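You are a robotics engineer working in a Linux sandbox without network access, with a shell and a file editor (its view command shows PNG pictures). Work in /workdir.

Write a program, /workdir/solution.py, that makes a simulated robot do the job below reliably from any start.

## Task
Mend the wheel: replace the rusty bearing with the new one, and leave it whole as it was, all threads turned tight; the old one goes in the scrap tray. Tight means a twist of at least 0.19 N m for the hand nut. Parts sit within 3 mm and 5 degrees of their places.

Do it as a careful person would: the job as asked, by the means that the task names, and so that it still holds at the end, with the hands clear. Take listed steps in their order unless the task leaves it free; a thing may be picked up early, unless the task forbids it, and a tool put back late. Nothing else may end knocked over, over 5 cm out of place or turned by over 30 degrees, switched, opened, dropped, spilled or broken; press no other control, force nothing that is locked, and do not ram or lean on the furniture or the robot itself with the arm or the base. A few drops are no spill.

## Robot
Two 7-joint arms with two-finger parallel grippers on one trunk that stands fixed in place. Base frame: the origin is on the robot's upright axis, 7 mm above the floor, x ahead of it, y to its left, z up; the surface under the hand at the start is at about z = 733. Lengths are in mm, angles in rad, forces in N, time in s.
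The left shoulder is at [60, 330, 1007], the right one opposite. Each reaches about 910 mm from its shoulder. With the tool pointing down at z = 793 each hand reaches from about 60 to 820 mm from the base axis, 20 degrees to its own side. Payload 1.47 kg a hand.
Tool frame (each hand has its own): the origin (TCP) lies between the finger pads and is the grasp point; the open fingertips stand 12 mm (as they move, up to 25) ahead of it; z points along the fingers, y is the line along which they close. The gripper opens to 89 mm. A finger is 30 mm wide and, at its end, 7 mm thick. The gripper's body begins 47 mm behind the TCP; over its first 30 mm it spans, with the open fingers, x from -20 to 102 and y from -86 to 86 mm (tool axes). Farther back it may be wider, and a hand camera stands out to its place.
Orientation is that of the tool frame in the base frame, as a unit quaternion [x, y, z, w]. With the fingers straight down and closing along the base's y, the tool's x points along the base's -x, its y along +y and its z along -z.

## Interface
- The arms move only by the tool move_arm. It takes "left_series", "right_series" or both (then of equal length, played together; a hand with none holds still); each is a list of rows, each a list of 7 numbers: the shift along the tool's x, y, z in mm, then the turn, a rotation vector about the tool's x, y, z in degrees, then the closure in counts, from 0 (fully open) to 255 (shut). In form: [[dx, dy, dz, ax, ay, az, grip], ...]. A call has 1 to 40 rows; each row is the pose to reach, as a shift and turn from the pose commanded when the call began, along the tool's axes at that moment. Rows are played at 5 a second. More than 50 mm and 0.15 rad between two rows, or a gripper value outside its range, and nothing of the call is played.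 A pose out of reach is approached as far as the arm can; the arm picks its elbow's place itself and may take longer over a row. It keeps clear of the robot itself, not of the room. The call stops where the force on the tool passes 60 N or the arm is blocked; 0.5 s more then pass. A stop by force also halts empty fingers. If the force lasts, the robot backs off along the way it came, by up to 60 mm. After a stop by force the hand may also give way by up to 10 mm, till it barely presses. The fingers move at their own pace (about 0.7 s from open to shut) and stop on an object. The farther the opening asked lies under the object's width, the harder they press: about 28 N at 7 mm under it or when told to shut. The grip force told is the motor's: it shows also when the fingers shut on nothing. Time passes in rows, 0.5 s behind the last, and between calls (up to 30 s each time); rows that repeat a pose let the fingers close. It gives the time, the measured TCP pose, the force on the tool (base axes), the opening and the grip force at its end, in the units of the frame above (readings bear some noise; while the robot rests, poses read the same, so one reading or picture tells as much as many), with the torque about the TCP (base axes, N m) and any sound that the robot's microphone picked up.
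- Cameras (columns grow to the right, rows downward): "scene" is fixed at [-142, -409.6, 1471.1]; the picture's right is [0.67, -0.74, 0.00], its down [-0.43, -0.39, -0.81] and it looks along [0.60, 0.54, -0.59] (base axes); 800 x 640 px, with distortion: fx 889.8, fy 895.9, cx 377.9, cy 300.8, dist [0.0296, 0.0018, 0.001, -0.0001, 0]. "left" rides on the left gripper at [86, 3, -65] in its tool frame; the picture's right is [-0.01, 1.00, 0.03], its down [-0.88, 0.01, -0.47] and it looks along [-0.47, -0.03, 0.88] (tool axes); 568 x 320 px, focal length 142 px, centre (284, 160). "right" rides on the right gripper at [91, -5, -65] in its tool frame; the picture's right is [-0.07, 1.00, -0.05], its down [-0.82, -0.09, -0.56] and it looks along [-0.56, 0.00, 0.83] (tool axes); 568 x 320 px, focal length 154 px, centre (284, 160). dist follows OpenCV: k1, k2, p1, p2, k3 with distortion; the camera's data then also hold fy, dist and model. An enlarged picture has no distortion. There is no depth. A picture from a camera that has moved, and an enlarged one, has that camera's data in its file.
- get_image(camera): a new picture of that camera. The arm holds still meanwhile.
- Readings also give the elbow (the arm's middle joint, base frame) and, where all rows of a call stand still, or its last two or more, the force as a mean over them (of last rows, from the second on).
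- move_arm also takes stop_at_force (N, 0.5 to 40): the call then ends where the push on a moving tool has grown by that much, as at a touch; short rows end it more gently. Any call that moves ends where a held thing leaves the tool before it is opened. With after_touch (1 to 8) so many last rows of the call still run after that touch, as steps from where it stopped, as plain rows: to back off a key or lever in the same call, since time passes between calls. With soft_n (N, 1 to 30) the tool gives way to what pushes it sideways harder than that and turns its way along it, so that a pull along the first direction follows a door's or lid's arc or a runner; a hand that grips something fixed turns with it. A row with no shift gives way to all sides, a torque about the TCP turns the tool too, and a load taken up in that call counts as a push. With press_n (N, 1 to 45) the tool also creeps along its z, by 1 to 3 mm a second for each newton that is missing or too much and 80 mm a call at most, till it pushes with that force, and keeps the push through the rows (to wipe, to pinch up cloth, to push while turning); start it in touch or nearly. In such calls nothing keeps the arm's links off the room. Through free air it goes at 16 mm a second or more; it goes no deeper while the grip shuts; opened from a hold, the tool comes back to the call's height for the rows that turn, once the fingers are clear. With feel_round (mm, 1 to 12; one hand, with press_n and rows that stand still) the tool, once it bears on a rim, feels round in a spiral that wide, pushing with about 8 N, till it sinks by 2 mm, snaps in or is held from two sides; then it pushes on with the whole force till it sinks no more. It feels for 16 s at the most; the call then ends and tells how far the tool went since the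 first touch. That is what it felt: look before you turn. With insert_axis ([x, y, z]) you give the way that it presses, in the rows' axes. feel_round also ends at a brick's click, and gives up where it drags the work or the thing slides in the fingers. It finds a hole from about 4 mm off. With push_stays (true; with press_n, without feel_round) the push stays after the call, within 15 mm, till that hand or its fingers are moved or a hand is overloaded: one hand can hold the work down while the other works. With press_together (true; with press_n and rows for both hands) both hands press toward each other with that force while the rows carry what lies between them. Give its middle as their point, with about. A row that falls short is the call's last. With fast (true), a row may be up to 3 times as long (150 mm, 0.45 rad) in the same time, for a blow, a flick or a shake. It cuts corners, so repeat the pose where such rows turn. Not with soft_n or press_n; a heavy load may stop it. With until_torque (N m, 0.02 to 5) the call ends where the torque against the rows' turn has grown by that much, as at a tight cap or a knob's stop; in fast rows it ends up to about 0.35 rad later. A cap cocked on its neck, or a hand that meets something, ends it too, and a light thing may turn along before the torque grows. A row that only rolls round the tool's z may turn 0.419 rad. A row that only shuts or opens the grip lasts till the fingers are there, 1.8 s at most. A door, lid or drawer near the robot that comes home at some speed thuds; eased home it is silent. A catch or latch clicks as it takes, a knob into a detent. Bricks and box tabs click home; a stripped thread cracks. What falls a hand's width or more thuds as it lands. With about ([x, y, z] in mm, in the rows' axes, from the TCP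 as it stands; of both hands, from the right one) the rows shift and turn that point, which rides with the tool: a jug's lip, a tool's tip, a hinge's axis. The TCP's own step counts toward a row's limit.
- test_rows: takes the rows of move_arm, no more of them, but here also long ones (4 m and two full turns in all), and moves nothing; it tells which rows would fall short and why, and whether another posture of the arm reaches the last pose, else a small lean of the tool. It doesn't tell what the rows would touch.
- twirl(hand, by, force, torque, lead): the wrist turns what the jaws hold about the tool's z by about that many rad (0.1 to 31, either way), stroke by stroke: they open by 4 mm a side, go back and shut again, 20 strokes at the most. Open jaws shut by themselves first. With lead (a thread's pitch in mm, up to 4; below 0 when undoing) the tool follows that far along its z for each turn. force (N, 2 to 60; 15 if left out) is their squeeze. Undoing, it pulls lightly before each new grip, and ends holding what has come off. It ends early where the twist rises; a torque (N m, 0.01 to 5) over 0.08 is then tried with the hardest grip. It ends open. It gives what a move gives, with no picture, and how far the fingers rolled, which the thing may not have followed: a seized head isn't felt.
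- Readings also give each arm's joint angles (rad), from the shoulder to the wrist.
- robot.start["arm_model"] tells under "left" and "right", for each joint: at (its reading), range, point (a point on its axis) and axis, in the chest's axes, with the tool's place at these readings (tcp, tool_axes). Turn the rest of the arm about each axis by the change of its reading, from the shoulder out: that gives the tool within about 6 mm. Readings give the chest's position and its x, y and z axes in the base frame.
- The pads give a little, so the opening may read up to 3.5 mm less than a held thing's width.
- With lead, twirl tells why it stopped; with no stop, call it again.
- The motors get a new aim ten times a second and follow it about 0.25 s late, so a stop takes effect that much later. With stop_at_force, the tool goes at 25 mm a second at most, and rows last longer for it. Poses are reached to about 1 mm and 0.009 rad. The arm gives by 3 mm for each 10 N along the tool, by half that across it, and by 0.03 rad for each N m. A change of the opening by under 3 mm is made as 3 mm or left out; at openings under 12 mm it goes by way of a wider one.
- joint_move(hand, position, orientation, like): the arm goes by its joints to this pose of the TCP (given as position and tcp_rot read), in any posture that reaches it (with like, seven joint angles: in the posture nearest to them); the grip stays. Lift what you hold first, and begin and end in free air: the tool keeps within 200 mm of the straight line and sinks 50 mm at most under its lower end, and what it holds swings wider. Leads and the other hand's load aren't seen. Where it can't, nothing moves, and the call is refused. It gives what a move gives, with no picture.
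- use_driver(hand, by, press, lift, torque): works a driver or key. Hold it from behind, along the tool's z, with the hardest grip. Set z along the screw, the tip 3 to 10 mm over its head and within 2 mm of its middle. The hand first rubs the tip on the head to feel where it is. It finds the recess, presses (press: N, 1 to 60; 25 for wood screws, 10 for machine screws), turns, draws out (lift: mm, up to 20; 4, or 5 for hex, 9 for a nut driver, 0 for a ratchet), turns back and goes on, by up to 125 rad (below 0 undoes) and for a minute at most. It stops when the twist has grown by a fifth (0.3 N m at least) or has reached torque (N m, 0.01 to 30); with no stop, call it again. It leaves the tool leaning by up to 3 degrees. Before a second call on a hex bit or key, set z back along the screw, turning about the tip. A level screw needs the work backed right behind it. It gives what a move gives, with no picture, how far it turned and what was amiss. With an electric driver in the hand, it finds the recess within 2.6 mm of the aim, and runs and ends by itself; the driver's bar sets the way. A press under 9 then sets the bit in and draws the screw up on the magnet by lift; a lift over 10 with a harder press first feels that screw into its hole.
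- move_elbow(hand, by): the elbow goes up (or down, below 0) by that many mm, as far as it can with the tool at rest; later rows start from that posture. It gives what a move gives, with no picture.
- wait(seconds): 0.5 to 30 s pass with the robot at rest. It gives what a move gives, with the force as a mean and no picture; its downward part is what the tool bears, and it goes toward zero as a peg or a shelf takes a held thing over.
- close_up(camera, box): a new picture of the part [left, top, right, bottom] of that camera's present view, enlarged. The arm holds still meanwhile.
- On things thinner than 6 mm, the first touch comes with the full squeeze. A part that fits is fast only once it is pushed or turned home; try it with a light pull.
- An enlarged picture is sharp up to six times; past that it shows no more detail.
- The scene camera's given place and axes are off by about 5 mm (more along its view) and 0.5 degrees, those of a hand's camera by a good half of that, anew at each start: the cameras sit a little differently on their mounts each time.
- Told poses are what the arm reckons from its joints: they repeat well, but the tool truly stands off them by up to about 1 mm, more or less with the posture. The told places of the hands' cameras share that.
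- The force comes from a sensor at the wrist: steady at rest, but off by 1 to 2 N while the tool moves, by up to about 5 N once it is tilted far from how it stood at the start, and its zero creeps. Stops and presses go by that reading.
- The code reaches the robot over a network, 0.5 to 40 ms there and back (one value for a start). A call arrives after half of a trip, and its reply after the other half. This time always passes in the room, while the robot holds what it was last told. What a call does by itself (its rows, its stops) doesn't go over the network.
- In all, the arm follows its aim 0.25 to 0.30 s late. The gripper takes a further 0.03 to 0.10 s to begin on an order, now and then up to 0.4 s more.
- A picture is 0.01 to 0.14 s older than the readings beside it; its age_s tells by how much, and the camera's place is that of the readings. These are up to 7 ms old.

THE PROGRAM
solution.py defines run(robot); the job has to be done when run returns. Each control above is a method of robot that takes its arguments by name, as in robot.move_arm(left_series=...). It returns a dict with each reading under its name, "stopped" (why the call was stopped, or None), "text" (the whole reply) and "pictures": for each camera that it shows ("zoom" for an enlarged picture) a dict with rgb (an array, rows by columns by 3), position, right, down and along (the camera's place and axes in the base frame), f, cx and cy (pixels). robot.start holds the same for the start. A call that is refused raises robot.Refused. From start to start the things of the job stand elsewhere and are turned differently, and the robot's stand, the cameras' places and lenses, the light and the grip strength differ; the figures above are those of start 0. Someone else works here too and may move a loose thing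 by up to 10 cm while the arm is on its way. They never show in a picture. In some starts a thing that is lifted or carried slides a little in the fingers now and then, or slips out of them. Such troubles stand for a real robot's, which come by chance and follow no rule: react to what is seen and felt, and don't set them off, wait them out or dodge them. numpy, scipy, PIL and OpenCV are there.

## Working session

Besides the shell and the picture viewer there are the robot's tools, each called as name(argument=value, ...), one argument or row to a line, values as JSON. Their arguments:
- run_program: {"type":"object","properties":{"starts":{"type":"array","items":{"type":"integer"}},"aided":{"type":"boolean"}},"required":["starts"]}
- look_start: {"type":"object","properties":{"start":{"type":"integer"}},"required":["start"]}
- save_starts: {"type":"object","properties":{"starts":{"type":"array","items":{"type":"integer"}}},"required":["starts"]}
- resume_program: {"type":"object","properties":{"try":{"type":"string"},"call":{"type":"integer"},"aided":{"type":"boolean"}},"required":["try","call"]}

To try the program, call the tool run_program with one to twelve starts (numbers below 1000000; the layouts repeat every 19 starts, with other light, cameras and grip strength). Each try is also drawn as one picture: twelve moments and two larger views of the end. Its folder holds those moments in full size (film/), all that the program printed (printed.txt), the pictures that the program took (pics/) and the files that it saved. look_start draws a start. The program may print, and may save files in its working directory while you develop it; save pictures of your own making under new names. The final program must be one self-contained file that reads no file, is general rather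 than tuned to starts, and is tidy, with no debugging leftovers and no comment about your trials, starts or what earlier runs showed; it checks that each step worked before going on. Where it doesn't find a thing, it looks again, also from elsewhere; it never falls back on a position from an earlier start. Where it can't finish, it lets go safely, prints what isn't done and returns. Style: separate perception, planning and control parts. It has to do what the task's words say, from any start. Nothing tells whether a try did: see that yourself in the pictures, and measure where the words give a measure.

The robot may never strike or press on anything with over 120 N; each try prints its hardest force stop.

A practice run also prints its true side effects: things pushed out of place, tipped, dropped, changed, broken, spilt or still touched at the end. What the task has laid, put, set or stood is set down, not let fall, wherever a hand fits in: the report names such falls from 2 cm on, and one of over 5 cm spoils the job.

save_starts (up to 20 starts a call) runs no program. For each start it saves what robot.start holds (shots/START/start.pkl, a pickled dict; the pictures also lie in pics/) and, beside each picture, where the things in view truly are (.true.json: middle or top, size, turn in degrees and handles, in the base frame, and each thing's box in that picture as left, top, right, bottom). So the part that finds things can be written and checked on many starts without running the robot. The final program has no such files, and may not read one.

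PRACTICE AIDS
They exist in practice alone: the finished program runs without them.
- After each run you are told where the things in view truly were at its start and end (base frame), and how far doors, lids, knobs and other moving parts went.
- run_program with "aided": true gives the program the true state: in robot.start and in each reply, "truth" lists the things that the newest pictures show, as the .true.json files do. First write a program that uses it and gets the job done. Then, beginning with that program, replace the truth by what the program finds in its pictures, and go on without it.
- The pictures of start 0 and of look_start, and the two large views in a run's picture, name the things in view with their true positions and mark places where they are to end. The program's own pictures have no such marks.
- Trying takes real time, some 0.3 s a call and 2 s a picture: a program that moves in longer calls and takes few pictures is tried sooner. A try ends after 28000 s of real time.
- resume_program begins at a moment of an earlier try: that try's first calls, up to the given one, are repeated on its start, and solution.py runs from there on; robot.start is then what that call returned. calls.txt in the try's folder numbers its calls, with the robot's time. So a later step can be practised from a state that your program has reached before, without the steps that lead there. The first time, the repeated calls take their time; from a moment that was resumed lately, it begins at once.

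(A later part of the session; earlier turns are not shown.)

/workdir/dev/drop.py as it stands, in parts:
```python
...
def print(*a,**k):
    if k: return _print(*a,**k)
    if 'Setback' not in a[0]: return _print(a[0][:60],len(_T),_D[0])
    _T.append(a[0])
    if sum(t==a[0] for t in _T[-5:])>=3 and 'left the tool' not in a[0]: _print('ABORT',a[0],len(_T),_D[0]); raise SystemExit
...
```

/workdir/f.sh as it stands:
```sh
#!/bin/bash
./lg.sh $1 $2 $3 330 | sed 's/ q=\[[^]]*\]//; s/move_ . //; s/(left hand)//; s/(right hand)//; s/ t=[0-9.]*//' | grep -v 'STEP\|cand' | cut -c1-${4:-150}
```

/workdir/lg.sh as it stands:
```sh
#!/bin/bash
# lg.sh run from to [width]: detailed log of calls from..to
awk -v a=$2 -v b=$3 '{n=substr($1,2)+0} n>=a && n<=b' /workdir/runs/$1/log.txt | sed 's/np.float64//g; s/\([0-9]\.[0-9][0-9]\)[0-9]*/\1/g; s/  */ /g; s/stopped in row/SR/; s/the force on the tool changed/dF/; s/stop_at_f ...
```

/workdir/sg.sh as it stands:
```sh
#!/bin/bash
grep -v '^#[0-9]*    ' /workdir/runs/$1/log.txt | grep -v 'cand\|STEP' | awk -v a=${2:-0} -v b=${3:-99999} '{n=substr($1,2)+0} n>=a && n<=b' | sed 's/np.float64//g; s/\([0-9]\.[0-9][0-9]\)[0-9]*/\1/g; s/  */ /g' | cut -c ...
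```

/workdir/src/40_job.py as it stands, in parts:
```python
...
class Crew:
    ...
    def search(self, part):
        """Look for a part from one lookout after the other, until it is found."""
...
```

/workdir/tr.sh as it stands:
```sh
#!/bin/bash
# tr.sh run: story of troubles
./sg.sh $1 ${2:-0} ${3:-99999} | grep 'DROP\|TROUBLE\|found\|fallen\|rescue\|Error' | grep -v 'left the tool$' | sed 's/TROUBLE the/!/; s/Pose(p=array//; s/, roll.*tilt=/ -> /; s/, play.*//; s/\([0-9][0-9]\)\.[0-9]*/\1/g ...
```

run_program(
  starts=[100,101,102,103,104,105,106,107,108,109,110,111],
)

```text
start 100: the program ran to its end; ended at 509 s after 398 calls; force stops 0; side effects: none; picture: runs/027_start100/film.png
truly, at the start (base frame, mm): tyred wheel middle [564.0, 67.0, 819.0], turned -95.0 degrees; bearing middle [413.0, -165.0, 750.0], turned 129.0 degrees; thrust washer middle [564.0, 67.0, 856.0], turned -95.0 degrees; hand nut middle [564.0, 67.0, 865.0], turned -95.0 degrees; axle cap middle [564.0, 67.0, 882.0], turned -95.0 degrees; rusty bearing middle [564.0, 67.0, 844.0], turned -95.0 degrees; scrap tray top [409.0, 1.0, 744.0], turned 48.0 degrees; scrap tray middle [409.0, 1.0, 754.0], turned 48.0 degrees; wood block middle [491.0, 156.0, 748.0], turned -96.0 degrees; leaflet middle [775.0, 3.0, 888.0], turned -86.0 degrees
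truly, at the end (base frame, mm): 
! left  5 (left hand): the held thing left the tool; the command
The wheel is mended.

start 101: the program ran to its end; ended at 584 s after 450 calls; force stops 0; side effects: none; picture: runs/027_start101/film.png
truly, at the start (base frame, mm): bearing middle [512.0, 58.0, 752.0], turned 39.0 degrees; tyred wheel middle [690.0, 72.0, 820.0], turned -89.0 degrees; bearing middle [690.0, 72.0, 844.0], turned -89.0 degrees; thrust washer middle [690.0, 72.0, 856.0], turned -89.0 degrees; hand nut middle [690.0, 72.0, 865.0], turned 47.0 degrees; axle cap middle [690.0, 72.0, 881.0], turned -89.0 degrees; scrap tray top [720.0, -71.0, 746.0], turned -26.0 degrees; wood block middle [612.0, 163.0, 750.0], turned -144.0 degrees
truly, at the end (base frame, mm): tyred wheel middle [690.0, 72.0, 820.0], turned -90.0 degrees; bearing middle [690.0, 73.0, 844.0], turned -89.0 degrees; thrust washer middle [690.0, 72.0, 856.0], turned -90.0 degrees; hand nut middle [690.0, 72.0, 864.0], turned 50.0 degrees; axle cap middle [690.0, 72.0, 881.0], turned -87.0 degrees; rusty bearing middle [723.0, -74.0, 756.0], turned -69.0 degrees; scrap tray top [720.0, -72.0, 746.0], turned -25.0 degrees
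The wheel is mended.

start 102: the program ran to its end; ended at 659 s after 436 calls; force stops 0; side effects: none; picture: runs/027_start102/film.png
truly, at the start (base frame, mm): bearing middle [362.0, -114.0, 747.0], turned -168.0 degrees; tyred wheel middle [483.0, 36.0, 812.0], turned -92.0 degrees; bearing middle [483.0, 36.0, 835.0], turned -92.0 degrees; thrust washer middle [483.0, 36.0, 846.0], turned -92.0 degrees; hand nut middle [483.0, 36.0, 855.0], turned -92.0 degrees; axle cap middle [483.0, 36.0, 871.0], turned -92.0 degrees; scrap tray top [483.0, -96.0, 742.0], turned 13.0 degrees; wood block middle [385.0, 209.0, 745.0], turned -74.0 degrees; scrap tray middle [483.0, -96.0, 754.0], turned 13.0 degrees; leaflet middle [701.0, 15.0, 882.0], turned -89.0 degrees
truly, at the end (base frame, mm): tyred wheel middle [483.0, 36.0, 812.0], turned -89.0 degrees; bearing middle [483.0, 36.0, 835.0], turned -85.0 degrees; thrust washer middle [483.0, 36.0, 846.0], turned -91.0 degrees; hand nut middle [483.0, 36.0, 855.0], turned -85.0 degrees; axle cap middle [483.0, 36.0, 871.0], turned -92.0 degrees; rusty bearing middle [479.0, -99.0, 751.0], turned -112.0 degrees; scrap tray top [483.0, -96.0, 742.0], turned 13.0 degrees; touch-up caddy middle [402.0, 495.0, 763.0], turned -94.0 degrees; wood block middle [385.0, 209.0, 745.0], turned -74.0 degrees
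The wheel is mended.

start 103: the program ran to its end; ended at 489 s after 374 calls; force stops 0; side effects: none; picture: runs/027_start103/film.png
truly, at the start (base frame, mm): tyred wheel middle [501.0, 9.0, 813.0], turned -86.0 degrees; bearing middle [298.0, -112.0, 746.0], turned -54.0 degrees; thrust washer middle [501.0, 9.0, 848.0], turned -86.0 degrees; hand nut middle [501.0, 9.0, 857.0], turned -86.0 degrees; axle cap middle [501.0, 9.0, 873.0], turned -86.0 degrees; rusty bearing middle [501.0, 9.0, 837.0], turned -86.0 degrees; scrap tray top [496.0, -147.0, 740.0], turned -37.0 degrees; wood block middle [428.0, 100.0, 744.0], turned -105.0 degrees; scrap tray middle [496.0, -147.0, 751.0], turned -37.0 degrees
truly, at the end (base frame, mm): tyred wheel middle [501.0, 9.0, 813.0], turned -86.0 degrees; bearing middle [501.0, 9.0, 837.0], turned 151.0 degrees; thrust washer middle [501.0, 8.0, 848.0], turned -85.0 degrees; hand nut middle [501.0, 9.0, 857.0], turned 162.0 degrees; axle cap middle [501.0, 9.0, 873.0], turned -87.0 degrees; rusty bearing middle [498.0, -147.0, 750.0], turned -87.0 degrees; scrap tray top [496.0, -147.0, 740.0], turned -37.0 degrees; touch-up caddy middle [389.0, 473.0, 760.0], turned -87.0 degrees
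! left  4 (left hand): the held thing left the tool; the command
The wheel is mended.

start 104: the program ran to its end; ended at 685 s after 515 calls; force stops 0; side effects: none; picture: runs/027_start104/film.png
truly, at the start (base frame, mm): bearing middle [438.0, -41.0, 752.0], turned 160.0 degrees; tyred wheel middle [525.0, 94.0, 821.0], turned -87.0 degrees; thrust washer middle [525.0, 94.0, 858.0], turned -87.0 degrees; hand nut middle [525.0, 94.0, 867.0], turned -87.0 degrees; axle cap middle [525.0, 94.0, 884.0], turned -87.0 degrees; scrap tray top [559.0, -20.0, 746.0], turned -177.0 degrees; wood block middle [367.0, 216.0, 750.0], turned -132.0 degrees; leaflet middle [728.0, 105.0, 886.0], turned -88.0 degrees; scrap tray middle [559.0, -20.0, 757.0], turned -177.0 degrees
truly, at the end (base frame, mm): tyred wheel middle [525.0, 93.0, 821.0], turned -86.0 degrees; thrust washer middle [525.0, 93.0, 858.0], turned -85.0 degrees; hand nut middle [525.0, 94.0, 867.0], turned -12.0 degrees; axle cap middle [525.0, 94.0, 884.0], turned -89.0 degrees; rusty bearing middle [560.0, -19.0, 756.0], turned -104.0 degrees; scrap tray top [559.0, -20.0, 746.0], turned -177.0 degrees; touch-up caddy middle [457.0, 552.0, 768.0], turned -81.0 degrees; wood block middle [367.0, 216.0, 750.0], turned -132.0 degrees
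! fingers shut to 0 mm, not 51
! washer is not where it seemed to be
The wheel is mended.

start 105: the program ran to its end; ended at 1205 s after 857 calls; force stops 0; side effects: none; picture: runs/027_start105/film.png
truly, at the start (base frame, mm): bearing middle [499.0, -149.0, 751.0], turned -61.0 degrees; tyred wheel middle [558.0, -26.0, 819.0], turned -90.0 degrees; bearing middle [558.0, -26.0, 843.0], turned -90.0 degrees; thrust washer middle [558.0, -26.0, 854.0], turned -90.0 degrees; hand nut middle [558.0, -26.0, 863.0], turned -90.0 degrees; axle cap middle [558.0, -26.0, 880.0], turned -90.0 degrees; scrap tray top [378.0, -201.0, 745.0], turned 172.0 degrees; wood block middle [410.0, 59.0, 748.0], turned -49.0 degrees; scrap tray middle [378.0, -201.0, 757.0], turned 172.0 degrees
truly, at the end (base frame, mm): 
! right  9 (right hand): the held thing left the tool; the comma
! right  5 (right hand): the held thing left the tool; the comma
! right  5 (right hand): the held thing left the tool; the comma
! wheel is not on the axle
Setback: a finger met something beside the wheel
Setback: a finger met something beside the wheel
Setback: a finger met something beside the wheel
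Setback: a finger met something beside the wheel
Setback: a finger met something beside the wheel
! wheel is not where it seemed to be
Setback: a finger met something beside the wheel
Setback: a finger met something beside the wheel
Setback: a finger met something beside the wheel
Setback: a finger met something beside the wheel
Setback: a finger met something beside the wheel
! wheel is not where it seemed to be
Setback: a finger met something beside the wheel
Setback: a finger met something beside the wheel
Setback: a finger met something beside the wheel
Setback: a finger met something beside the wheel
Setback: a finger met something beside the wheel
! wheel is not where it seemed to be
Setback: a finger met something beside the wheel
Setback: a finger met something beside the wheel
Setback: a finger met something beside the wheel
Not done: the wheel is not fast in its place; the upper bearing

start 106: the program ran to its end; ended at 452 s after 364 calls; force stops 0; side effects: none; picture: runs/027_start106/film.png
truly, at the start (base frame, mm): tyred wheel middle [534.0, 43.0, 813.0], turned -88.0 degrees; bearing middle [455.0, -111.0, 744.0], turned 128.0 degrees; thrust washer middle [534.0, 43.0, 850.0], turned -88.0 degrees; hand nut middle [534.0, 43.0, 859.0], turned -88.0 degrees; axle cap middle [534.0, 43.0, 876.0], turned -88.0 degrees; rusty bearing middle [534.0, 43.0, 838.0], turned -88.0 degrees; scrap tray top [559.0, -99.0, 738.0], turned 97.0 degrees; wood block middle [428.0, 192.0, 741.0], turned -55.0 degrees; leaflet middle [739.0, 69.0, 867.0], turned -96.0 degrees; scrap tray middle [559.0, -99.0, 748.0], turned 97.0 degrees
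truly, at the end (base frame, mm): tyred wheel middle [534.0, 43.0, 813.0], turned -89.0 degrees; bearing middle [534.0, 43.0, 838.0], turned -51.0 degrees; thrust washer middle [534.0, 43.0, 850.0], turned -111.0 degrees; hand nut middle [534.0, 43.0, 859.0], turned -66.0 degrees; axle cap middle [534.0, 43.0, 876.0], turned -92.0 degrees; rusty bearing middle [566.0, -96.0, 748.0], turned -137.0 degrees; scrap tray top [559.0, -99.0, 738.0], turned 97.0 degrees; touch-up caddy middle [451.0, 496.0, 760.0], turned -88.0 degrees; wood block middle [428.0, 192.0, 741.0], turned -55.0 degrees
The wheel is mended.

start 107: the program ran to its end; ended at 492 s after 366 calls; force stops 0; side effects: none; picture: runs/027_start107/film.png
truly, at the start (base frame, mm): tyred wheel middle [536.0, 79.0, 823.0], turned -93.0 degrees; bearing middle [395.0, -51.0, 755.0], turned 73.0 degrees; thrust washer middle [536.0, 79.0, 858.0], turned -93.0 degrees; hand nut middle [536.0, 79.0, 867.0], turned -93.0 degrees; axle cap middle [536.0, 79.0, 884.0], turned -93.0 degrees; rusty bearing middle [536.0, 79.0, 847.0], turned -93.0 degrees; scrap tray top [531.0, -95.0, 750.0], turned -140.0 degrees; wood block middle [480.0, 195.0, 761.0], turned -70.0 degrees; scrap tray middle [531.0, -95.0, 761.0], turned -140.0 degrees
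truly, at the end (base frame, mm): 
! left  6 (left hand): the held thing left the tool; the command
! new bearing is not where it seemed to be
The wheel is mended.

start 108: the program ran to its end; ended at 532 s after 412 calls; force stops 0; side effects: none; picture: runs/027_start108/film.png
truly, at the start (base frame, mm): 
truly, at the end (base frame, mm): 
The wheel is mended.

start 109: the program ran to its end; ended at 542 s after 417 calls; force stops 0; side effects: none; picture: runs/027_start109/film.png
truly, at the start (base frame, mm): tyred wheel middle [494.0, -10.0, 818.0], turned -95.0 degrees; bearing middle [316.0, -115.0, 749.0], turned 50.0 degrees; thrust washer middle [494.0, -10.0, 855.0], turned -95.0 degrees; hand nut middle [494.0, -10.0, 864.0], turned -95.0 degrees; axle cap middle [494.0, -10.0, 881.0], turned -95.0 degrees; rusty bearing middle [494.0, -10.0, 843.0], turned -95.0 degrees; scrap tray top [486.0, -137.0, 744.0], turned 78.0 degrees; wood block middle [355.0, 88.0, 756.0], turned 86.0 degrees
truly, at the end (base frame, mm): 
The wheel is mended.

start 110: the program ran to its end; ended at 749 s after 534 calls; force stops 0; side effects: none; picture: runs/027_start110/film.png
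truly, at the start (base frame, mm): bearing middle [336.0, -132.0, 747.0], turned 32.0 degrees; tyred wheel middle [533.0, -31.0, 813.0], turned -94.0 degrees; bearing middle [533.0, -31.0, 837.0], turned -94.0 degrees; thrust washer middle [533.0, -31.0, 849.0], turned -94.0 degrees; hand nut middle [533.0, -31.0, 857.0], turned -94.0 degrees; axle cap middle [533.0, -31.0, 874.0], turned -94.0 degrees; scrap tray top [519.0, -178.0, 741.0], turned 59.0 degrees; scrap tray middle [519.0, -178.0, 752.0], turned 59.0 degrees; wood block middle [449.0, 114.0, 745.0], turned -78.0 degrees
truly, at the end (base frame, mm): tyred wheel middle [533.0, -31.0, 813.0], turned -94.0 degrees; bearing middle [533.0, -31.0, 837.0], turned -106.0 degrees; thrust washer middle [533.0, -32.0, 849.0], turned -95.0 degrees; hand nut middle [533.0, -31.0, 857.0], turned -29.0 degrees; axle cap middle [533.0, -31.0, 874.0], turned -84.0 degrees; rusty bearing middle [519.0, -180.0, 751.0], turned -119.0 degrees; scrap tray top [519.0, -178.0, 741.0], turned 59.0 degrees; touch-up caddy middle [553.0, 409.0, 761.0], turned -92.0 degrees
! right  3 (right hand): the held thing left the tool; the comma
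! cap does not go down to its seat
The wheel is mended.

start 111: the program ran to its end; ended at 482 s after 367 calls; force stops 0; side effects: none; picture: runs/027_start111/film.png
truly, at the start (base frame, mm): tyred wheel middle [588.0, 45.0, 815.0], turned -129.0 degrees; bearing middle [490.0, 136.0, 750.0], turned 76.0 degrees; thrust washer middle [588.0, 45.0, 850.0], turned -129.0 degrees; hand nut middle [588.0, 45.0, 858.0], turned -129.0 degrees; axle cap middle [588.0, 45.0, 874.0], turned -129.0 degrees; rusty bearing middle [588.0, 45.0, 839.0], turned -129.0 degrees; scrap tray top [434.0, -57.0, 745.0], turned 104.0 degrees; scrap tray middle [434.0, -57.0, 755.0], turned 104.0 degrees; wood block middle [586.0, 247.0, 748.0], turned -178.0 degrees; light switch rocker middle [737.0, -352.0, 1194.0], turned to 7.0 degrees (shut -7.0, open 7.0)
truly, at the end (base frame, mm): tyred wheel middle [588.0, 45.0, 815.0], turned -130.0 degrees; bearing middle [588.0, 45.0, 839.0], turned 91.0 degrees; thrust washer middle [588.0, 46.0, 850.0], turned -120.0 degrees; hand nut middle [588.0, 45.0, 858.0], turned -111.0 degrees; axle cap middle [588.0, 45.0, 874.0], turned -132.0 degrees; rusty bearing middle [437.0, -58.0, 754.0], turned -180.0 degrees; scrap tray top [434.0, -57.0, 745.0], turned 104.0 degrees; door middle [325.0, -920.0, 1000.0], turned to 0.0 degrees (shut 0.0, open 100.0)
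truly, parts that move: light switch rocker turns from -7 (shut) to 7 (open) degrees: 7 at the start, 7 to 7 on the way, 7 at the end; door turns from 0 (shut) to 100 (open) degrees: 0 at the start, 0 to 0 on the way, 0 at the end
The wheel is mended.
```

```bash
cd /workdir; ./tr.sh 027_start105 | head -16; ./sg.sh 027_start105 0 560 | grep -v cand | tail -42 | cut -c1-130; echo; ./sg.sh 027_start110 420 999| grep -v cand | tail -22 | cut -c1-130
```

```text
#68 found new bearing [ 499 -149 751] [0. 0. 1.] 0.80
#226 ! right arm:  9 (right hand): the held thing left the tool; the commanded pose is now the 
#237 ! right arm:  5 (right hand): the held thing left the tool; the commanded pose is now the 
#248 ! right arm:  5 (right hand): the held thing left the tool; the commanded pose is now the 
#329 ! wheel is not on the axle 
#367 found wheel [559 -24 820] [0.0 0.0 1. ] 0.88
#379 fallen wheel [559 -24 819] [-0.4 0.0 -0.16] [0.0 0.0 1. ] 0.8 3
#379 rescue ([570, -18, 828]), heading=27, tilt=0 -> (4.78), width=(48)
#381 TROUBLE a finger met something beside the wheel 
#392 fallen wheel [559 -24 820] [-0.0 -0.1 0.2 ] [0.0 0.0 1. ] 0.8 3
#392 rescue ([564, -13, 829]), heading=66, tilt=0 -> (3.67), width=(48)
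#394 TROUBLE a finger met something beside the wheel 
#407 fallen wheel [558 -24 820] [-0.5 0.1 0.1 ] [0.0 0.0 1. ] 0.8 3
#407 rescue ([556, -12, 829]), heading=101, tilt=0 -> (2.00), width=(48), pla
#409 TROUBLE a finger met something beside the wheel 
#421 fallen wheel [558 -25 819] [-0.2 -1. -1.13] [0.0 0.0 1. ] 0.8 3
#316 held wheel 0.85 0.87 [-0.61 -0.32 0.6 ] 0.9
#318 put on wheel 3.53
#323 pressed [-1.8 -2. 20.8] -0.06 0
#329 seat wheel [ 4.45 -0.38 14.64] 0.37 warmth -0.1
#329 TROUBLE the wheel is not on the axle 
#334 map [ 379.66 -202.92 771.6 ] 103.22 0.94 [(90, (282.5)), (180, (265.0)), (-90, (285.0)), (-6, (122.5))]
#367 found wheel [559.93 -24.58 820.13] [0.06 0.04 1. ] 0.88
#379 fallen wheel [559.47 -24.52 819.97] [-0.46 0.06 -0.16] [0.07 0.04 1. ] 0.86 3
#379 rescue Pose(p=array([570.12, -18.99, 828.93]), heading=27.45, tilt=0, roll=0.0) Hold(use='rescue', foot=array([-14.1 , 0. , 3
#381 TROUBLE a finger met something beside the wheel 
#392 fallen wheel [559.39 -24.65 820.17] [-0.08 -0.13 0.2 ] [0.07 0.04 1. ] 0.85 3
#392 rescue Pose(p=array([564.15, -13.64, 829.13]), heading=66.64, tilt=0, roll=0.0) Hold(use='rescue', foot=array([-13.69, 0. , 3
#394 TROUBLE a finger met something beside the wheel 
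#407 fallen wheel [558.88 -24.47 820.27] [-0.51 0.18 0.1 ] [0.05 0.05 1. ] 0.85 3
#407 rescue Pose(p=array([556.48, -12.71, 829.23]), heading=101.55, tilt=0, roll=0.0) Hold(use='rescue', foot=array([-12.93, 0. , 
#409 TROUBLE a finger met something beside the wheel 
#421 fallen wheel [558.64 -25.47 819.15] [-0.24 -1. -1.13] [0.02 0.01 1. ] 0.86 3
#421 rescue Pose(p=array([548.77, -18.65, 828.1 ]), heading=145.34, tilt=0, roll=0.0) Hold(use='rescue', foot=array([-11.71, 0. , 
#423 TROUBLE a finger met something beside the wheel 
#435 fallen wheel [558.8 -25.43 819.4 ] [0.16 0.04 0.25] [0.02 0.01 1. ] 0.85 3
#435 rescue Pose(p=array([553.99, -36.43, 828.35]), heading=-113.61, tilt=0, roll=0.0) Hold(use='rescue', foot=array([-11.54, 0. ,
#437 TROUBLE a finger met something beside the wheel 
#439 TROUBLE the wheel is not where it seemed to be 
#445 map [ 379.66 -202.92 771.6 ] 103.22 0.94 [(90, (282.5)), (180, (265.0)), (-90, (285.0)), (-6, (122.5))]
#480 found wheel [558.56 -25.81 819.64] [0. 0.01 1. ] 0.87
#490 fallen wheel [558.28 -25.9 819.36] [-0.28 -0.09 -0.28] [0.01 0.01 1. ] 0.84 3
#490 rescue Pose(p=array([567.26, -17.93, 828.31]), heading=41.60, tilt=0, roll=0.0) Hold(use='rescue', foot=array([-12.37, 0. , 3
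#492 TROUBLE a finger met something beside the wheel 
#504 fallen wheel [558.66 -25.57 819.27] [ 0.37 0.33 -0.09] [0.01 0. 1. ] 0.86 3
#504 rescue Pose(p=array([570.5 , -23.63, 828.22]), heading=9.29, tilt=0, roll=0.0) Hold(use='rescue', foot=array([-12.34, 0. , 34
#506 TROUBLE a finger met something beside the wheel 
#517 fallen wheel [558.67 -25.53 819.34] [0.01 0.04 0.08] [0.01 0. 1. ] 0.85 3
#517 rescue Pose(p=array([561.66, -13.91, 828.3 ]), heading=75.57, tilt=0, roll=0.0) Hold(use='rescue', foot=array([-12.2 , 0. , 3
#519 TROUBLE a finger met something beside the wheel 
#532 fallen wheel [558.29 -25.58 819.78] [-0.38 -0.05 0.44] [0.01 0. 1. ] 0.83 3
#532 rescue Pose(p=array([554.33, -14.25, 828.74]), heading=109.25, tilt=0, roll=0.0) Hold(use='rescue', foot=array([-11.96, 0. , 
#534 TROUBLE a finger met something beside the wheel 
#546 fallen wheel [558.55 -25.79 819.04] [ 0.26 -0.21 -0.75] [0.01 0. 1. ] 0.86 3
#546 rescue Pose(p=array([547.96, -20.14, 827.99]), heading=151.95, tilt=0, roll=0.0) Hold(use='rescue', foot=array([-11.76, 0. , 
#548 TROUBLE a finger met something beside the wheel 
#550 TROUBLE the wheel is not where it seemed to be 
#556 map [ 379.66 -202.92 771.6 ] 103.22 0.94 [(90, (282.5)), (180, (265.0)), (-90, (285.0)), (-6, (122.5))]

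#479 tight 0.74
#484 seat nut [ 0. 0. -0.09] 0.78 warmth 0.02
#487 standing cap [413.02 -2.33 747.05] [ 0.53 -0.63 -0. ] 0.99 0.98 warmth 1.7
#495 held cap 0.02 0.73 [ 0.52 -0.09 4.46] 0.2
#496 put on cap 14.52
#499 put on cap 6.02
#501 put on cap 4.72
#503 put on cap 4.72
#505 put on cap 4.62
#506 TROUBLE the cap does not go down to its seat 
#509 set down cap [ 432.49 -101.7 737.5 ] -108.46
#515 standing cap [ 432.18 -102.22 747.05] [-0.32 -0.53 -0. ] 0.99 0.97 warmth 1.43
#523 held cap 0.71 0.71 [-0.4 -0.01 2.21] 0.0
#525 put on cap 3.22
#527 pressed [-2.9 -1.8 11. ] 3.32 1
#533 seat cap [0. 0. 0.33] 0.95 warmth 1.52
#534 real 608.03 cpu 19.25
```

View /workdir/runs/027_start105/film.png

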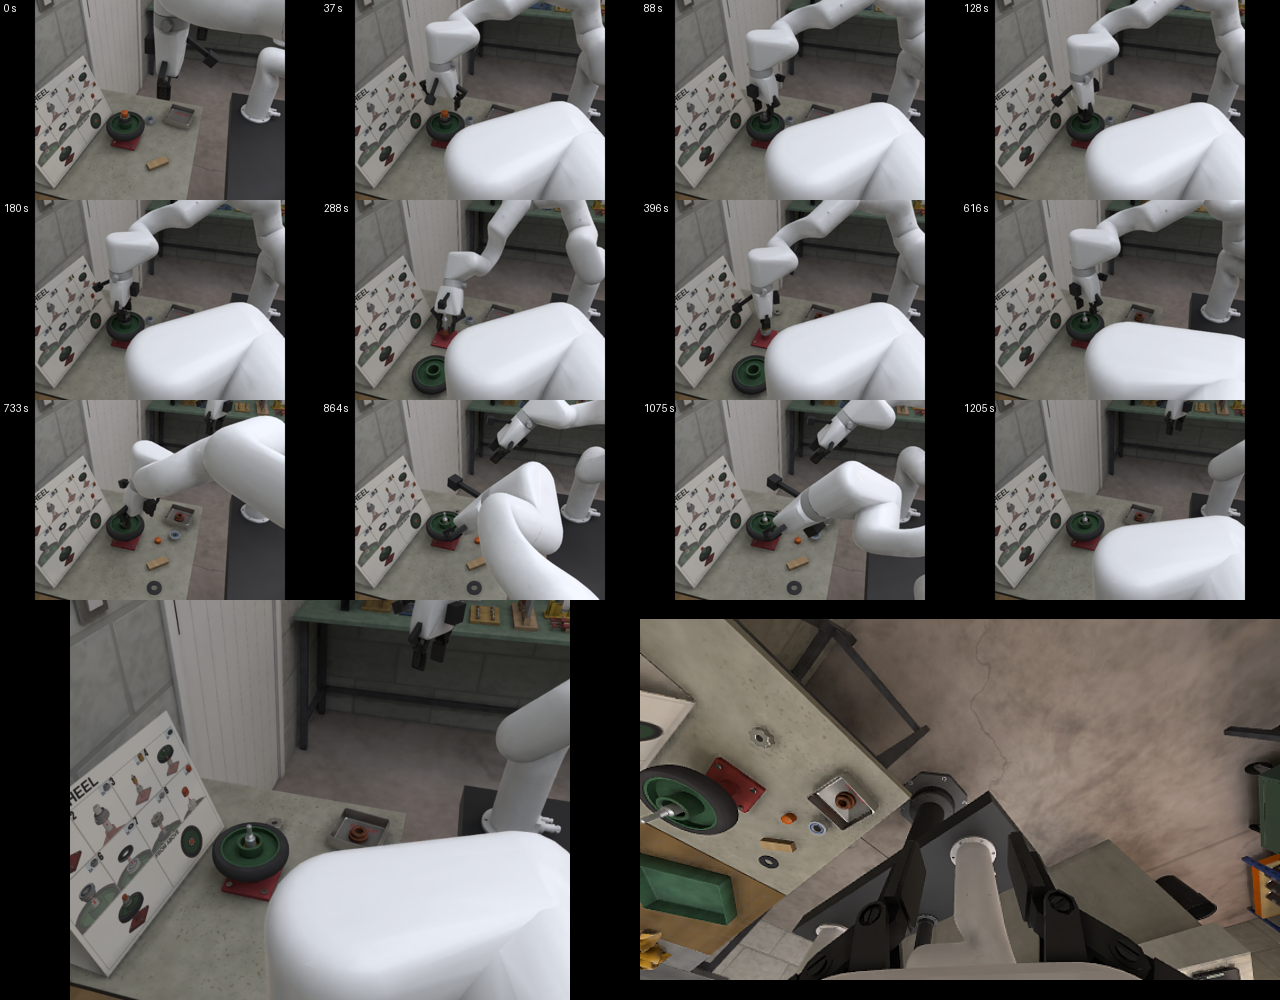

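```bash
cd /workdir; ./f.sh 027_start105 219 262 150 | grep -v '^$' | sed 's/q=.*\]//' | cut -c1-135 | head -48; echo; ./f.sh 027_start105 314 329 170| sed 's/q=\[[^]]*\]//' | cut -c1-135
```

```text
#219 p=[557.6 -25.1 926.2] h=31.5 tl=-0.2 F=[0.7,-0.1,0.2] Mz=0.0 o=88.8 
#221 seat lower bearing [ 0. 0. -0.25] 0.83 warmth 0.89
#222 p=[558.8 -29.6 837.5] h=91.4 tl=39.8 F=[0.7,0.2,0.3] Mz=0.05 o=57.0 
#223 p=[558.3 -29.5 815.8] h=91.4 tl=39.6 F=[0.6,0.6,0.3] Mz=0.04 o=57.0 {'saf': 5} 
#224 p=[558.4 -29.8 811. ] h=91.4 tl=39.6 F=[0.5,0.5,0.3] Mz=0.03 o=57.0 {'saf': 5} 
#225 p=[558.4 -29.8 811. ] h=91.6 tl=39.6 F=[1.1,0.6,0.3] Mz=0.17 o=42.5 
#226 p=[558.4 -29.2 869.6] h=91.3 tl=39.5 F=[2.4,2.3,-0.1] Mz=-0.19 o=19.2 ['SR 9 : the held thing left the tool']
#226 TROUBLE the right arm did not get there: SR 9 : the held thing left the tool; the commanded pose is now the measured one 
#227 wait r p=[558.3 -29.2 869.5] h=91.3 tl=39.5 F=[-1.0,-0.1,0.7] Mz=-0.16 o=19.2 {'seconds': 1.5} 
#228 p=[558.4 -29.2 869.6] h=91.3 tl=39.5 F=[0.7,0.4,-0.1] Mz=0.05 o=55.9 
#229 p=[558. -29. 899.7] h=91.5 tl=39.5 F=[0.7,0.2,0.2] Mz=0.05 o=55.9 {'saf': 15} 
#230 p=[558. -26.1 926.7] h=31.4 tl=-0.1 F=[0.7,-0.1,-0.2] Mz=0.0 o=88.8 
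#232 seat lower bearing [ 0. 0. 29.9] 0.82 warmth 0.9
#233 p=[558.1 -29.1 868.5] h=91.3 tl=40.1 F=[1.0,0.2,0.6] Mz=0.08 o=55.9 
#234 p=[558.2 -29.3 845.8] h=91.3 tl=40.1 F=[0.7,0.5,0.3] Mz=0.05 o=55.9 {'saf': 5} 
#235 p=[558.1 -29.4 841.3] h=91.3 tl=40.1 F=[0.8,0.6,0.1] Mz=0.06 o=55.9 {'saf': 5} 
#236 p=[558.1 -29.5 841.4] h=91.3 tl=40.1 F=[1.0,0.8,0.2] Mz=0.02 o=42.5 
#237 p=[558.7 -30.1 873.3] h=91.1 tl=40.0 F=[0.7,0.7,0.1] Mz=0.05 o=31.4 ['SR 5 : the held thing left the tool']
#237 TROUBLE the right arm did not get there: SR 5 : the held thing left the tool; the commanded pose is now the measured one 
#238 wait r p=[557.8 -29.4 873.2] h=91.3 tl=40.1 F=[0.9,3.9,0.3] Mz=-0.29 o=19.2 {'seconds': 1.5} 
#239 p=[558.5 -30.6 873.4] h=91.3 tl=40.1 F=[0.6,0.6,0.2] Mz=0.04 o=55.9 
#240 p=[558.3 -30.2 903.6] h=91.3 tl=40.1 F=[0.4,0.5,0.1] Mz=0.02 o=55.9 {'saf': 15} 
#241 p=[558. -26. 926.7] h=31.2 tl=-0.1 F=[0.7,0.6,0.0] Mz=0.0 o=88.8 
#243 seat lower bearing [ 0. 0. 29.01] 0.74 warmth 0.88
#244 p=[558.2 -29.3 867.5] h=91.4 tl=39.9 F=[0.6,0.6,0.1] Mz=0.05 o=55.9 
#245 p=[557.9 -29.6 844.7] h=91.4 tl=39.9 F=[0.8,0.5,0.4] Mz=0.07 o=55.9 {'saf': 5} 
#246 p=[558.2 -29.6 840.5] h=91.4 tl=39.9 F=[0.6,0.6,0.5] Mz=0.04 o=55.9 {'saf': 5} 
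#247 p=[558.1 -29.6 840.5] h=91.4 tl=39.9 F=[0.8,0.8,0.4] Mz=-0.06 o=42.5 
#248 p=[558.4 -30.5 873.1] h=91.3 tl=39.8 F=[1.8,-0.5,0.2] Mz=0.14 o=19.2 ['SR 5 : the held thing left the tool']
#248 TROUBLE the right arm did not get there: SR 5 : the held thing left the tool; the commanded pose is now the measured one 
#249 wait r p=[558.3 -30.6 873.1] h=91.4 tl=39.8 F=[1.6,1.2,0.1] Mz=-0.2 o=19.2 {'seconds': 1.5} 
#250 p=[558.3 -30.5 873.1] h=91.4 tl=39.8 F=[0.8,0.6,0.1] Mz=0.06 o=57.4 
#251 p=[558.3 -30.5 903.1] h=91.4 tl=39.8 F=[0.8,0.3,0.1] Mz=0.06 o=57.0 {'saf': 15} 
#252 p=[557.5 -25.7 926.7] h=31.4 tl=0.1 F=[0.5,0.2,-0.3] Mz=0.0 o=88.8 
#254 seat lower bearing [ 0. 0. 30.37] 0.82 warmth 0.9
#255 p=[558.4 -29.3 868.6] h=91.5 tl=40.1 F=[0.5,0.7,0.4] Mz=0.04 o=55.9 
#256 p=[558.3 -30.2 845.5] h=91.4 tl=40.3 F=[0.7,0.4,0.2] Mz=0.05 o=55.9 {'saf': 5} 
#257 p=[558.2 -30.2 841.7] h=91.4 tl=40.1 F=[0.5,0.4,0.5] Mz=0.04 o=55.9 {'saf': 5} 
#258 p=[558.1 -30.2 841.8] h=91.4 tl=40.1 F=[0.5,0.6,0.3] Mz=-0.11 o=42.5 
#259 p=[558.2 -29.9 916.5] h=91.3 tl=39.9 F=[1.0,0.3,-0.1] Mz=0.08 o=42.2 
#260 p=[ 379.6 -206.3 811.6] h=81.7 tl=39.9 F=[0.7,0.4,-0.1] Mz=0.05 o=42.2 
#260 set down rusty bearing [ 379.84 -202.2 745.6 ] 81.72
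#261 p=[ 379.7 -206.2 778.9] h=81.8 tl=39.9 F=[0.8,0.4,1.0] Mz=0.04 o=42.2 {'saf': 3.0} ['SR 1 : dF']
#262 p=[ 379.6 -206.2 778.9] h=81.7 tl=39.9 F=[0.5,0.4,0.5] Mz=0.03 o=57.0 

#314 p=[558.1 -26.4 945.5] h=31.2 tl=0.0 F=[0.9,0.6,-4.2] Mz=0.0 o=48.5 
#316 held wheel 0.85 0.87 [-0.61 -0.32 0.6 ] 0.9
#317 p=[557.9 -25.6 852.9] h=31.3 tl=-0.3 F=[-1.2,-1.4,-5.2] Mz=0.0 o=48.5 {'saf': 5} 
#318 p=[558.2 -25.4 852.5] h=31.3 tl=0.0 F=[-0.6,-0.5,-3.6] Mz=0.0 o=48.5 {'saf': 5} ['SR 5 : dF']
#318 put on wheel 3.53
#319 p=[558.2 -25.4 852.5] h=31.3 tl=0.0 F=[-3.5,-2.5,3.6] Mz=0.0 o=48.5 
#320 p=[558.4 -25.1 851.7] h=31.3 tl=0.0 F=[-4.9,-3.3,7.4] Mz=-0.01 o=48.5 
#321 p=[559.2 -24.6 851.4] h=31.3 tl=0.6 F=[-2.2,-1.5,11.2] Mz=0.01 o=48.5 
#322 p=[560.1 -24.2 850.3] h=31.3 tl=0.8 F=[-2.3,-1.9,15.3] Mz=0.0 o=48.5 
#323 p=[560.7 -23.7 847.9] h=31.3 tl=1.1 F=[-2.4,-2.5,17.2] Mz=0.0 o=48.5 
#323 pressed [-1.8 -2. 20.8] -0.06 0
#324 p=[561. -23.6 847.9] h=31.3 tl=0.0 F=[0.3,0.3,-1.7] Mz=0.0 o=48.5 
#325 p=[561.1 -23.6 846.6] h=31.3 tl=0.0 F=[0.7,0.3,-0.1] Mz=0.01 o=62.9 
#326 p=[560.5 -24.2 925.1] h=31.3 tl=0.0 F=[0.6,0.2,-0.1] Mz=0.0 o=62.9 
#327 p=[558.3 -25.6 926.2] h=31.3 tl=0.1 F=[0.5,0.5,0.1] Mz=0.0 o=88.8 
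#329 seat wheel [ 4.45 -0.38 14.64] 0.37 warmth -0.1
#329 TROUBLE the wheel is not on the axle 
```

```bash
cd /workdir; ./f.sh 027_start110 470 480 170| sed 's/q=\[[^]]*\]//' | cut -c1-135;  ./f.sh 027_start110 487 500 170| sed 's/q=\[[^]]*\]//' | cut -c1-135; grep -h "tight" runs/02[4-7]*/log.txt | grep -v move | awk '{printf "%s ",$3}'; echo; grep -h "seat wheel" runs/02[47]*/log.txt | awk -F']' '{print $2}' | awk '{printf "%s ",$1}'; echo;  grep -h "put on wheel" runs/02[47]*/log.txt | awk '{printf "%.1f ",$5}'
```

```text
#470 p=[531.9 -30. 879.9] h=-55.1 tl=-0.2 F=[-3.0,2.1,-0.3] Mz=0.25 o=36.7 
#471 p=[531.9 -30. 879.9] h=-55.5 tl=-0.4 F=[-3.8,1.9,-0.2] Mz=0.24 o=36.7 
#472 p=[531.9 -30. 879.9] h=-56.4 tl=-0.3 F=[-4.2,1.9,-0.3] Mz=0.25 o=36.7 
#473 p=[532. -30. 879.9] h=-57.1 tl=-0.3 F=[-4.3,1.7,-0.5] Mz=0.24 o=36.7 
#474 p=[532. -30. 879.9] h=-57.8 tl=-0.3 F=[-4.1,1.7,-0.4] Mz=0.25 o=36.7 
#475 p=[532. -30. 879.9] h=-58.4 tl=-0.2 F=[-3.9,1.7,-0.4] Mz=0.24 o=36.7 
#476 p=[532. -30. 879.9] h=-59.1 tl=-0.3 F=[-4.5,1.4,-0.4] Mz=0.25 o=36.7 
#477 p=[532. -30. 879.9] h=-60.1 tl=-0.3 F=[-2.9,2.1,-0.5] Mz=0.26 o=36.7 
#478 p=[532. -30. 879.9] h=-60.7 tl=-0.3 F=[-3.4,1.7,-0.5] Mz=0.24 o=36.7 
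#479 p=[532. -30. 879.9] h=-60.7 tl=-0.2 F=[-3.5,0.7,-0.3] Mz=0.74 o=36.7 
#479 tight 0.74
#480 p=[532.4 -31.1 879.2] h=-62.0 tl=-0.1 F=[0.1,0.1,-0.5] Mz=-0.01 o=49.3 
#487 standing cap [413.02 -2.33 747.05] [ 0.53 -0.63 -0. ] 0.99 0.98 warmth 1.7
#488 p=[412.9 -2.8 791.3] h=142.8 tl=-0.0 F=[-0.2,0.3,-0.1] Mz=0.0 o=38.9 
#489 p=[413.2 -2.1 770.2] h=142.8 tl=-0.0 F=[-0.2,0.2,-0.5] Mz=-0.01 o=38.9 {'saf': 5} 
#490 p=[413.3 -1.9 765.7] h=142.8 tl=-0.0 F=[-0.1,0.4,-0.5] Mz=-0.01 o=38.9 {'saf': 5} 
#491 p=[413.2 -1.9 765.7] h=142.8 tl=-0.0 F=[-0.2,0.3,-0.4] Mz=-0.01 o=24.5 
#492 p=[413.6 -2.5 795.8] h=142.8 tl=-0.0 F=[-0.4,0.2,-0.8] Mz=-0.01 o=24.5 
#493 p=[532.5 -31.4 913. ] h=32.5 tl=0.0 F=[-0.1,0.2,-0.5] Mz=-0.01 o=24.5 
#495 held cap 0.02 0.73 [ 0.52 -0.09 4.46] 0.2
#496 p=[532.6 -31.2 907.2] h=32.6 tl=0.0 F=[-0.5,0.0,-0.4] Mz=0.0 o=24.5 {'saf': 5} ['SR 1 : dF']
#496 put on cap 14.52
#497 p=[532.1 -31.1 898.7] h=32.5 tl=0.5 F=[0.1,0.2,0.6] Mz=0.0 o=24.5 {'press_n': 10,'feel_round': 5,'insert_axis': [-0.00,0.00,0.99]}
#498 p=[532.1 -31. 898.6] h=32.5 tl=0.6 F=[-1.2,-0.4,3.6] Mz=0.0 o=24.5 {'saf': 5} 
#499 p=[532. -30.9 898.7] h=32.5 tl=0.5 F=[-0.2,0.1,0.6] Mz=0.0 o=24.5 {'saf': 5} ['SR 4 : dF']
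#499 put on cap 6.02
#500 p=[532.3 -31.1 897.4] h=32.3 tl=0.3 F=[-0.2,-0.7,0.0] Mz=-0.01 o=24.5 {'press_n': 10,'feel_round': 5,'insert_axis': [-0.00,0.00,0.
0.44 0.43 0.44 0.35 0.42 0.49 0.41 0.49 0.52 0.57 0.54 0.5 0.65 0.35 0.6 0.47 0.35 0.34 0.34 0.39 0.34 0.74 0.63 
0.83 0.71 0.88 0.64 0.67 0.67 0.85 0.85 0.85 0.86 0.88 0.61 0.79 0.88 0.84 0.85 0.37 0.88 0.86 
3.4 3.7 0.1 -0.2 4.3 0.5 -0.1 3.5 -0.8 
```

```bash
cd /workdir; cat > /tmp/t.py <<'E'
import glob,re
for f in sorted(glob.glob('runs/02[47]*/log.txt')):
    L=open(f).read().split('\n')
    for i,l in enumerate(L):
        if re.match(r'#\d+ tight',l):
            j=i-1
            while 'until_torque' not in L[j]: j-=1
            hs=[float(re.search(r' h=(\S+)',x)[1]) for x in L[j:i]]; ms=[float(re.search(r'Mz=(\S+)',x)[1]) for x in L[j:i]]
            print(f[5:-8],len(ms),round((hs[0]-hs[-1])%360,1),ms[:3],'..',ms[len(ms)//2],'..',ms[-5:])
E
python /tmp/t.py; grep -h "put on cap" runs/02[47]*/log.txt | awk '{printf "%.1f ",$5}'; echo; grep -h "pressed" runs/027*/log.txt | cut -d' ' -f3- | tr '\n' ';' | tr -s ' '
```

```text
024_start25 21 12.9 [-0.21, 0.0, 0.23] .. 0.3 .. [0.3, 0.29, 0.3, 0.31, 0.44]
024_start26 18 12.0 [-0.15, 0.17, 0.2] .. 0.19 .. [0.14, 0.25, 0.15, 0.25, 0.43]
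024_start27 15 8.7 [0.04, 0.17, 0.18] .. 0.18 .. [0.18, 0.19, 0.18, 0.19, 0.44]
024_start33 13 7.8 [-0.17, -0.02, 0.15] .. 0.16 .. [0.17, 0.16, 0.17, 0.16, 0.35]
024_start34 18 11.3 [-0.22, -0.03, 0.22] .. 0.24 .. [0.25, 0.24, 0.25, 0.26, 0.42]
024_start37 11 6.4 [-0.15, 0.0, 0.21] .. 0.18 .. [0.2, 0.19, 0.19, 0.2, 0.49]
027_start100 21 12.8 [-0.2, -0.03, 0.19] .. 0.25 .. [0.23, 0.25, 0.25, 0.33, 0.65]
027_start101 12 6.8 [-0.16, 0.18, 0.19] .. 0.18 .. [0.19, 0.18, 0.18, 0.19, 0.35]
027_start102 3 0.4 [-0.12, -0.01, 0.6] .. -0.01 .. [-0.12, -0.01, 0.6]
027_start103 19 11.4 [-0.21, 0.18, 0.18] .. 0.24 .. [0.25, 0.24, 0.24, 0.26, 0.47]
027_start104 12 6.7 [-0.17, 0.21, 0.22] .. 0.2 .. [0.23, 0.21, 0.21, 0.21, 0.35]
027_start106 16 9.7 [-0.2, -0.02, 0.21] .. 0.24 .. [0.25, 0.25, 0.22, 0.28, 0.34]
027_start107 12 7.0 [-0.21, -0.01, 0.23] .. 0.28 .. [0.29, 0.3, 0.32, 0.33, 0.34]
027_start108 21 13.4 [-0.18, -0.03, 0.19] .. 0.22 .. [0.24, 0.24, 0.25, 0.24, 0.39]
027_start109 21 13.3 [-0.22, -0.03, 0.2] .. 0.26 .. [0.3, 0.33, 0.33, 0.33, 0.34]
027_start110 27 21.9 [-0.07, 0.09, 0.1] .. 0.22 .. [0.24, 0.25, 0.26, 0.24, 0.74]
027_start111 24 14.9 [-0.22, -0.05, 0.18] .. 0.26 .. [0.27, 0.28, 0.27, 0.27, 0.63]
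9.9 1.5 0.7 9.6 1.1 -1.2 9.0 1.1 1.2 1.1 12.0 3.5 0.8 1.2 0.9 1.2 0.7 8.7 0.8 1.5 14.5 6.0 4.7 4.7 4.6 3.2 2.0 
[-3.3 1.5 21.3] -0.5706035243176757 0;[-6. 4.9 19.3] 1.6234470655133464 1;[-2. 0.6 24.1] -2.702666537484447 0;[-1.4 0.2 25.5] -1.5646556723073672 0;[-2.1 1. 30.9] 2.5893770708714783 0;[-3.4 1.4 20.8] -1.0770576517742256 0;[-7.8 2.6 32.2] -3.139667352821789 0;[-3.5 2.3 7.4] -0.07618403709375343 0;[-3.9 2.7 11.6] 0.41402489124993735 1;[0. 0. 0.] -0.34522524228202656 0;[-4.3 2.8 15.9] 0.9296437302181175 1;[-3.6 2.3 20.1] -1.8006925998124643 0;[-5.2 2.4 21. ] -1.1486938429949305 0;[-2.6 0.9 30.5] 0.2908867449062882 0;[-8.2 5. 41.5] 3.5 1;[-1.8 -2. 20.8] -0.061827922279121594 0;[-6.5 4.5 18.6] -0.28593577966171324 0;[-5.9 3.5 22.3] 0.7212578807207137 1;[-3.1 2. 19.4] -0.7459924384901342 0;[-4.6 3.1 26.9] -0.40291174383469297 1;[-6.7 -1.7 25.1] -1.2810974317802675 0;[-7. -4.1 24. ] 0.5282928934890379 1;[-4.3 -3.6 13.4] -0.9955973799588946 0;[-3.5 -2.3 22.8] -0.48632292990168935 0;[-6.2 -5.1 32.1] 3.3999999999999773 1;[-3.7 -1.4 31.6] 0.1464670728838655 0;[-4.7 -1.8 30.4] 0.6037311240485224 0;[-2.9 -1.8 11. ] 3.3252235736676994 1;[-1.8 0.9 30.4] 0.040935290864240415 0;[-5.5 2.1 32.8] -0.24496305205207136 0;[-1.6 1.2 8.9] 1.7943906419743598 1;
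```

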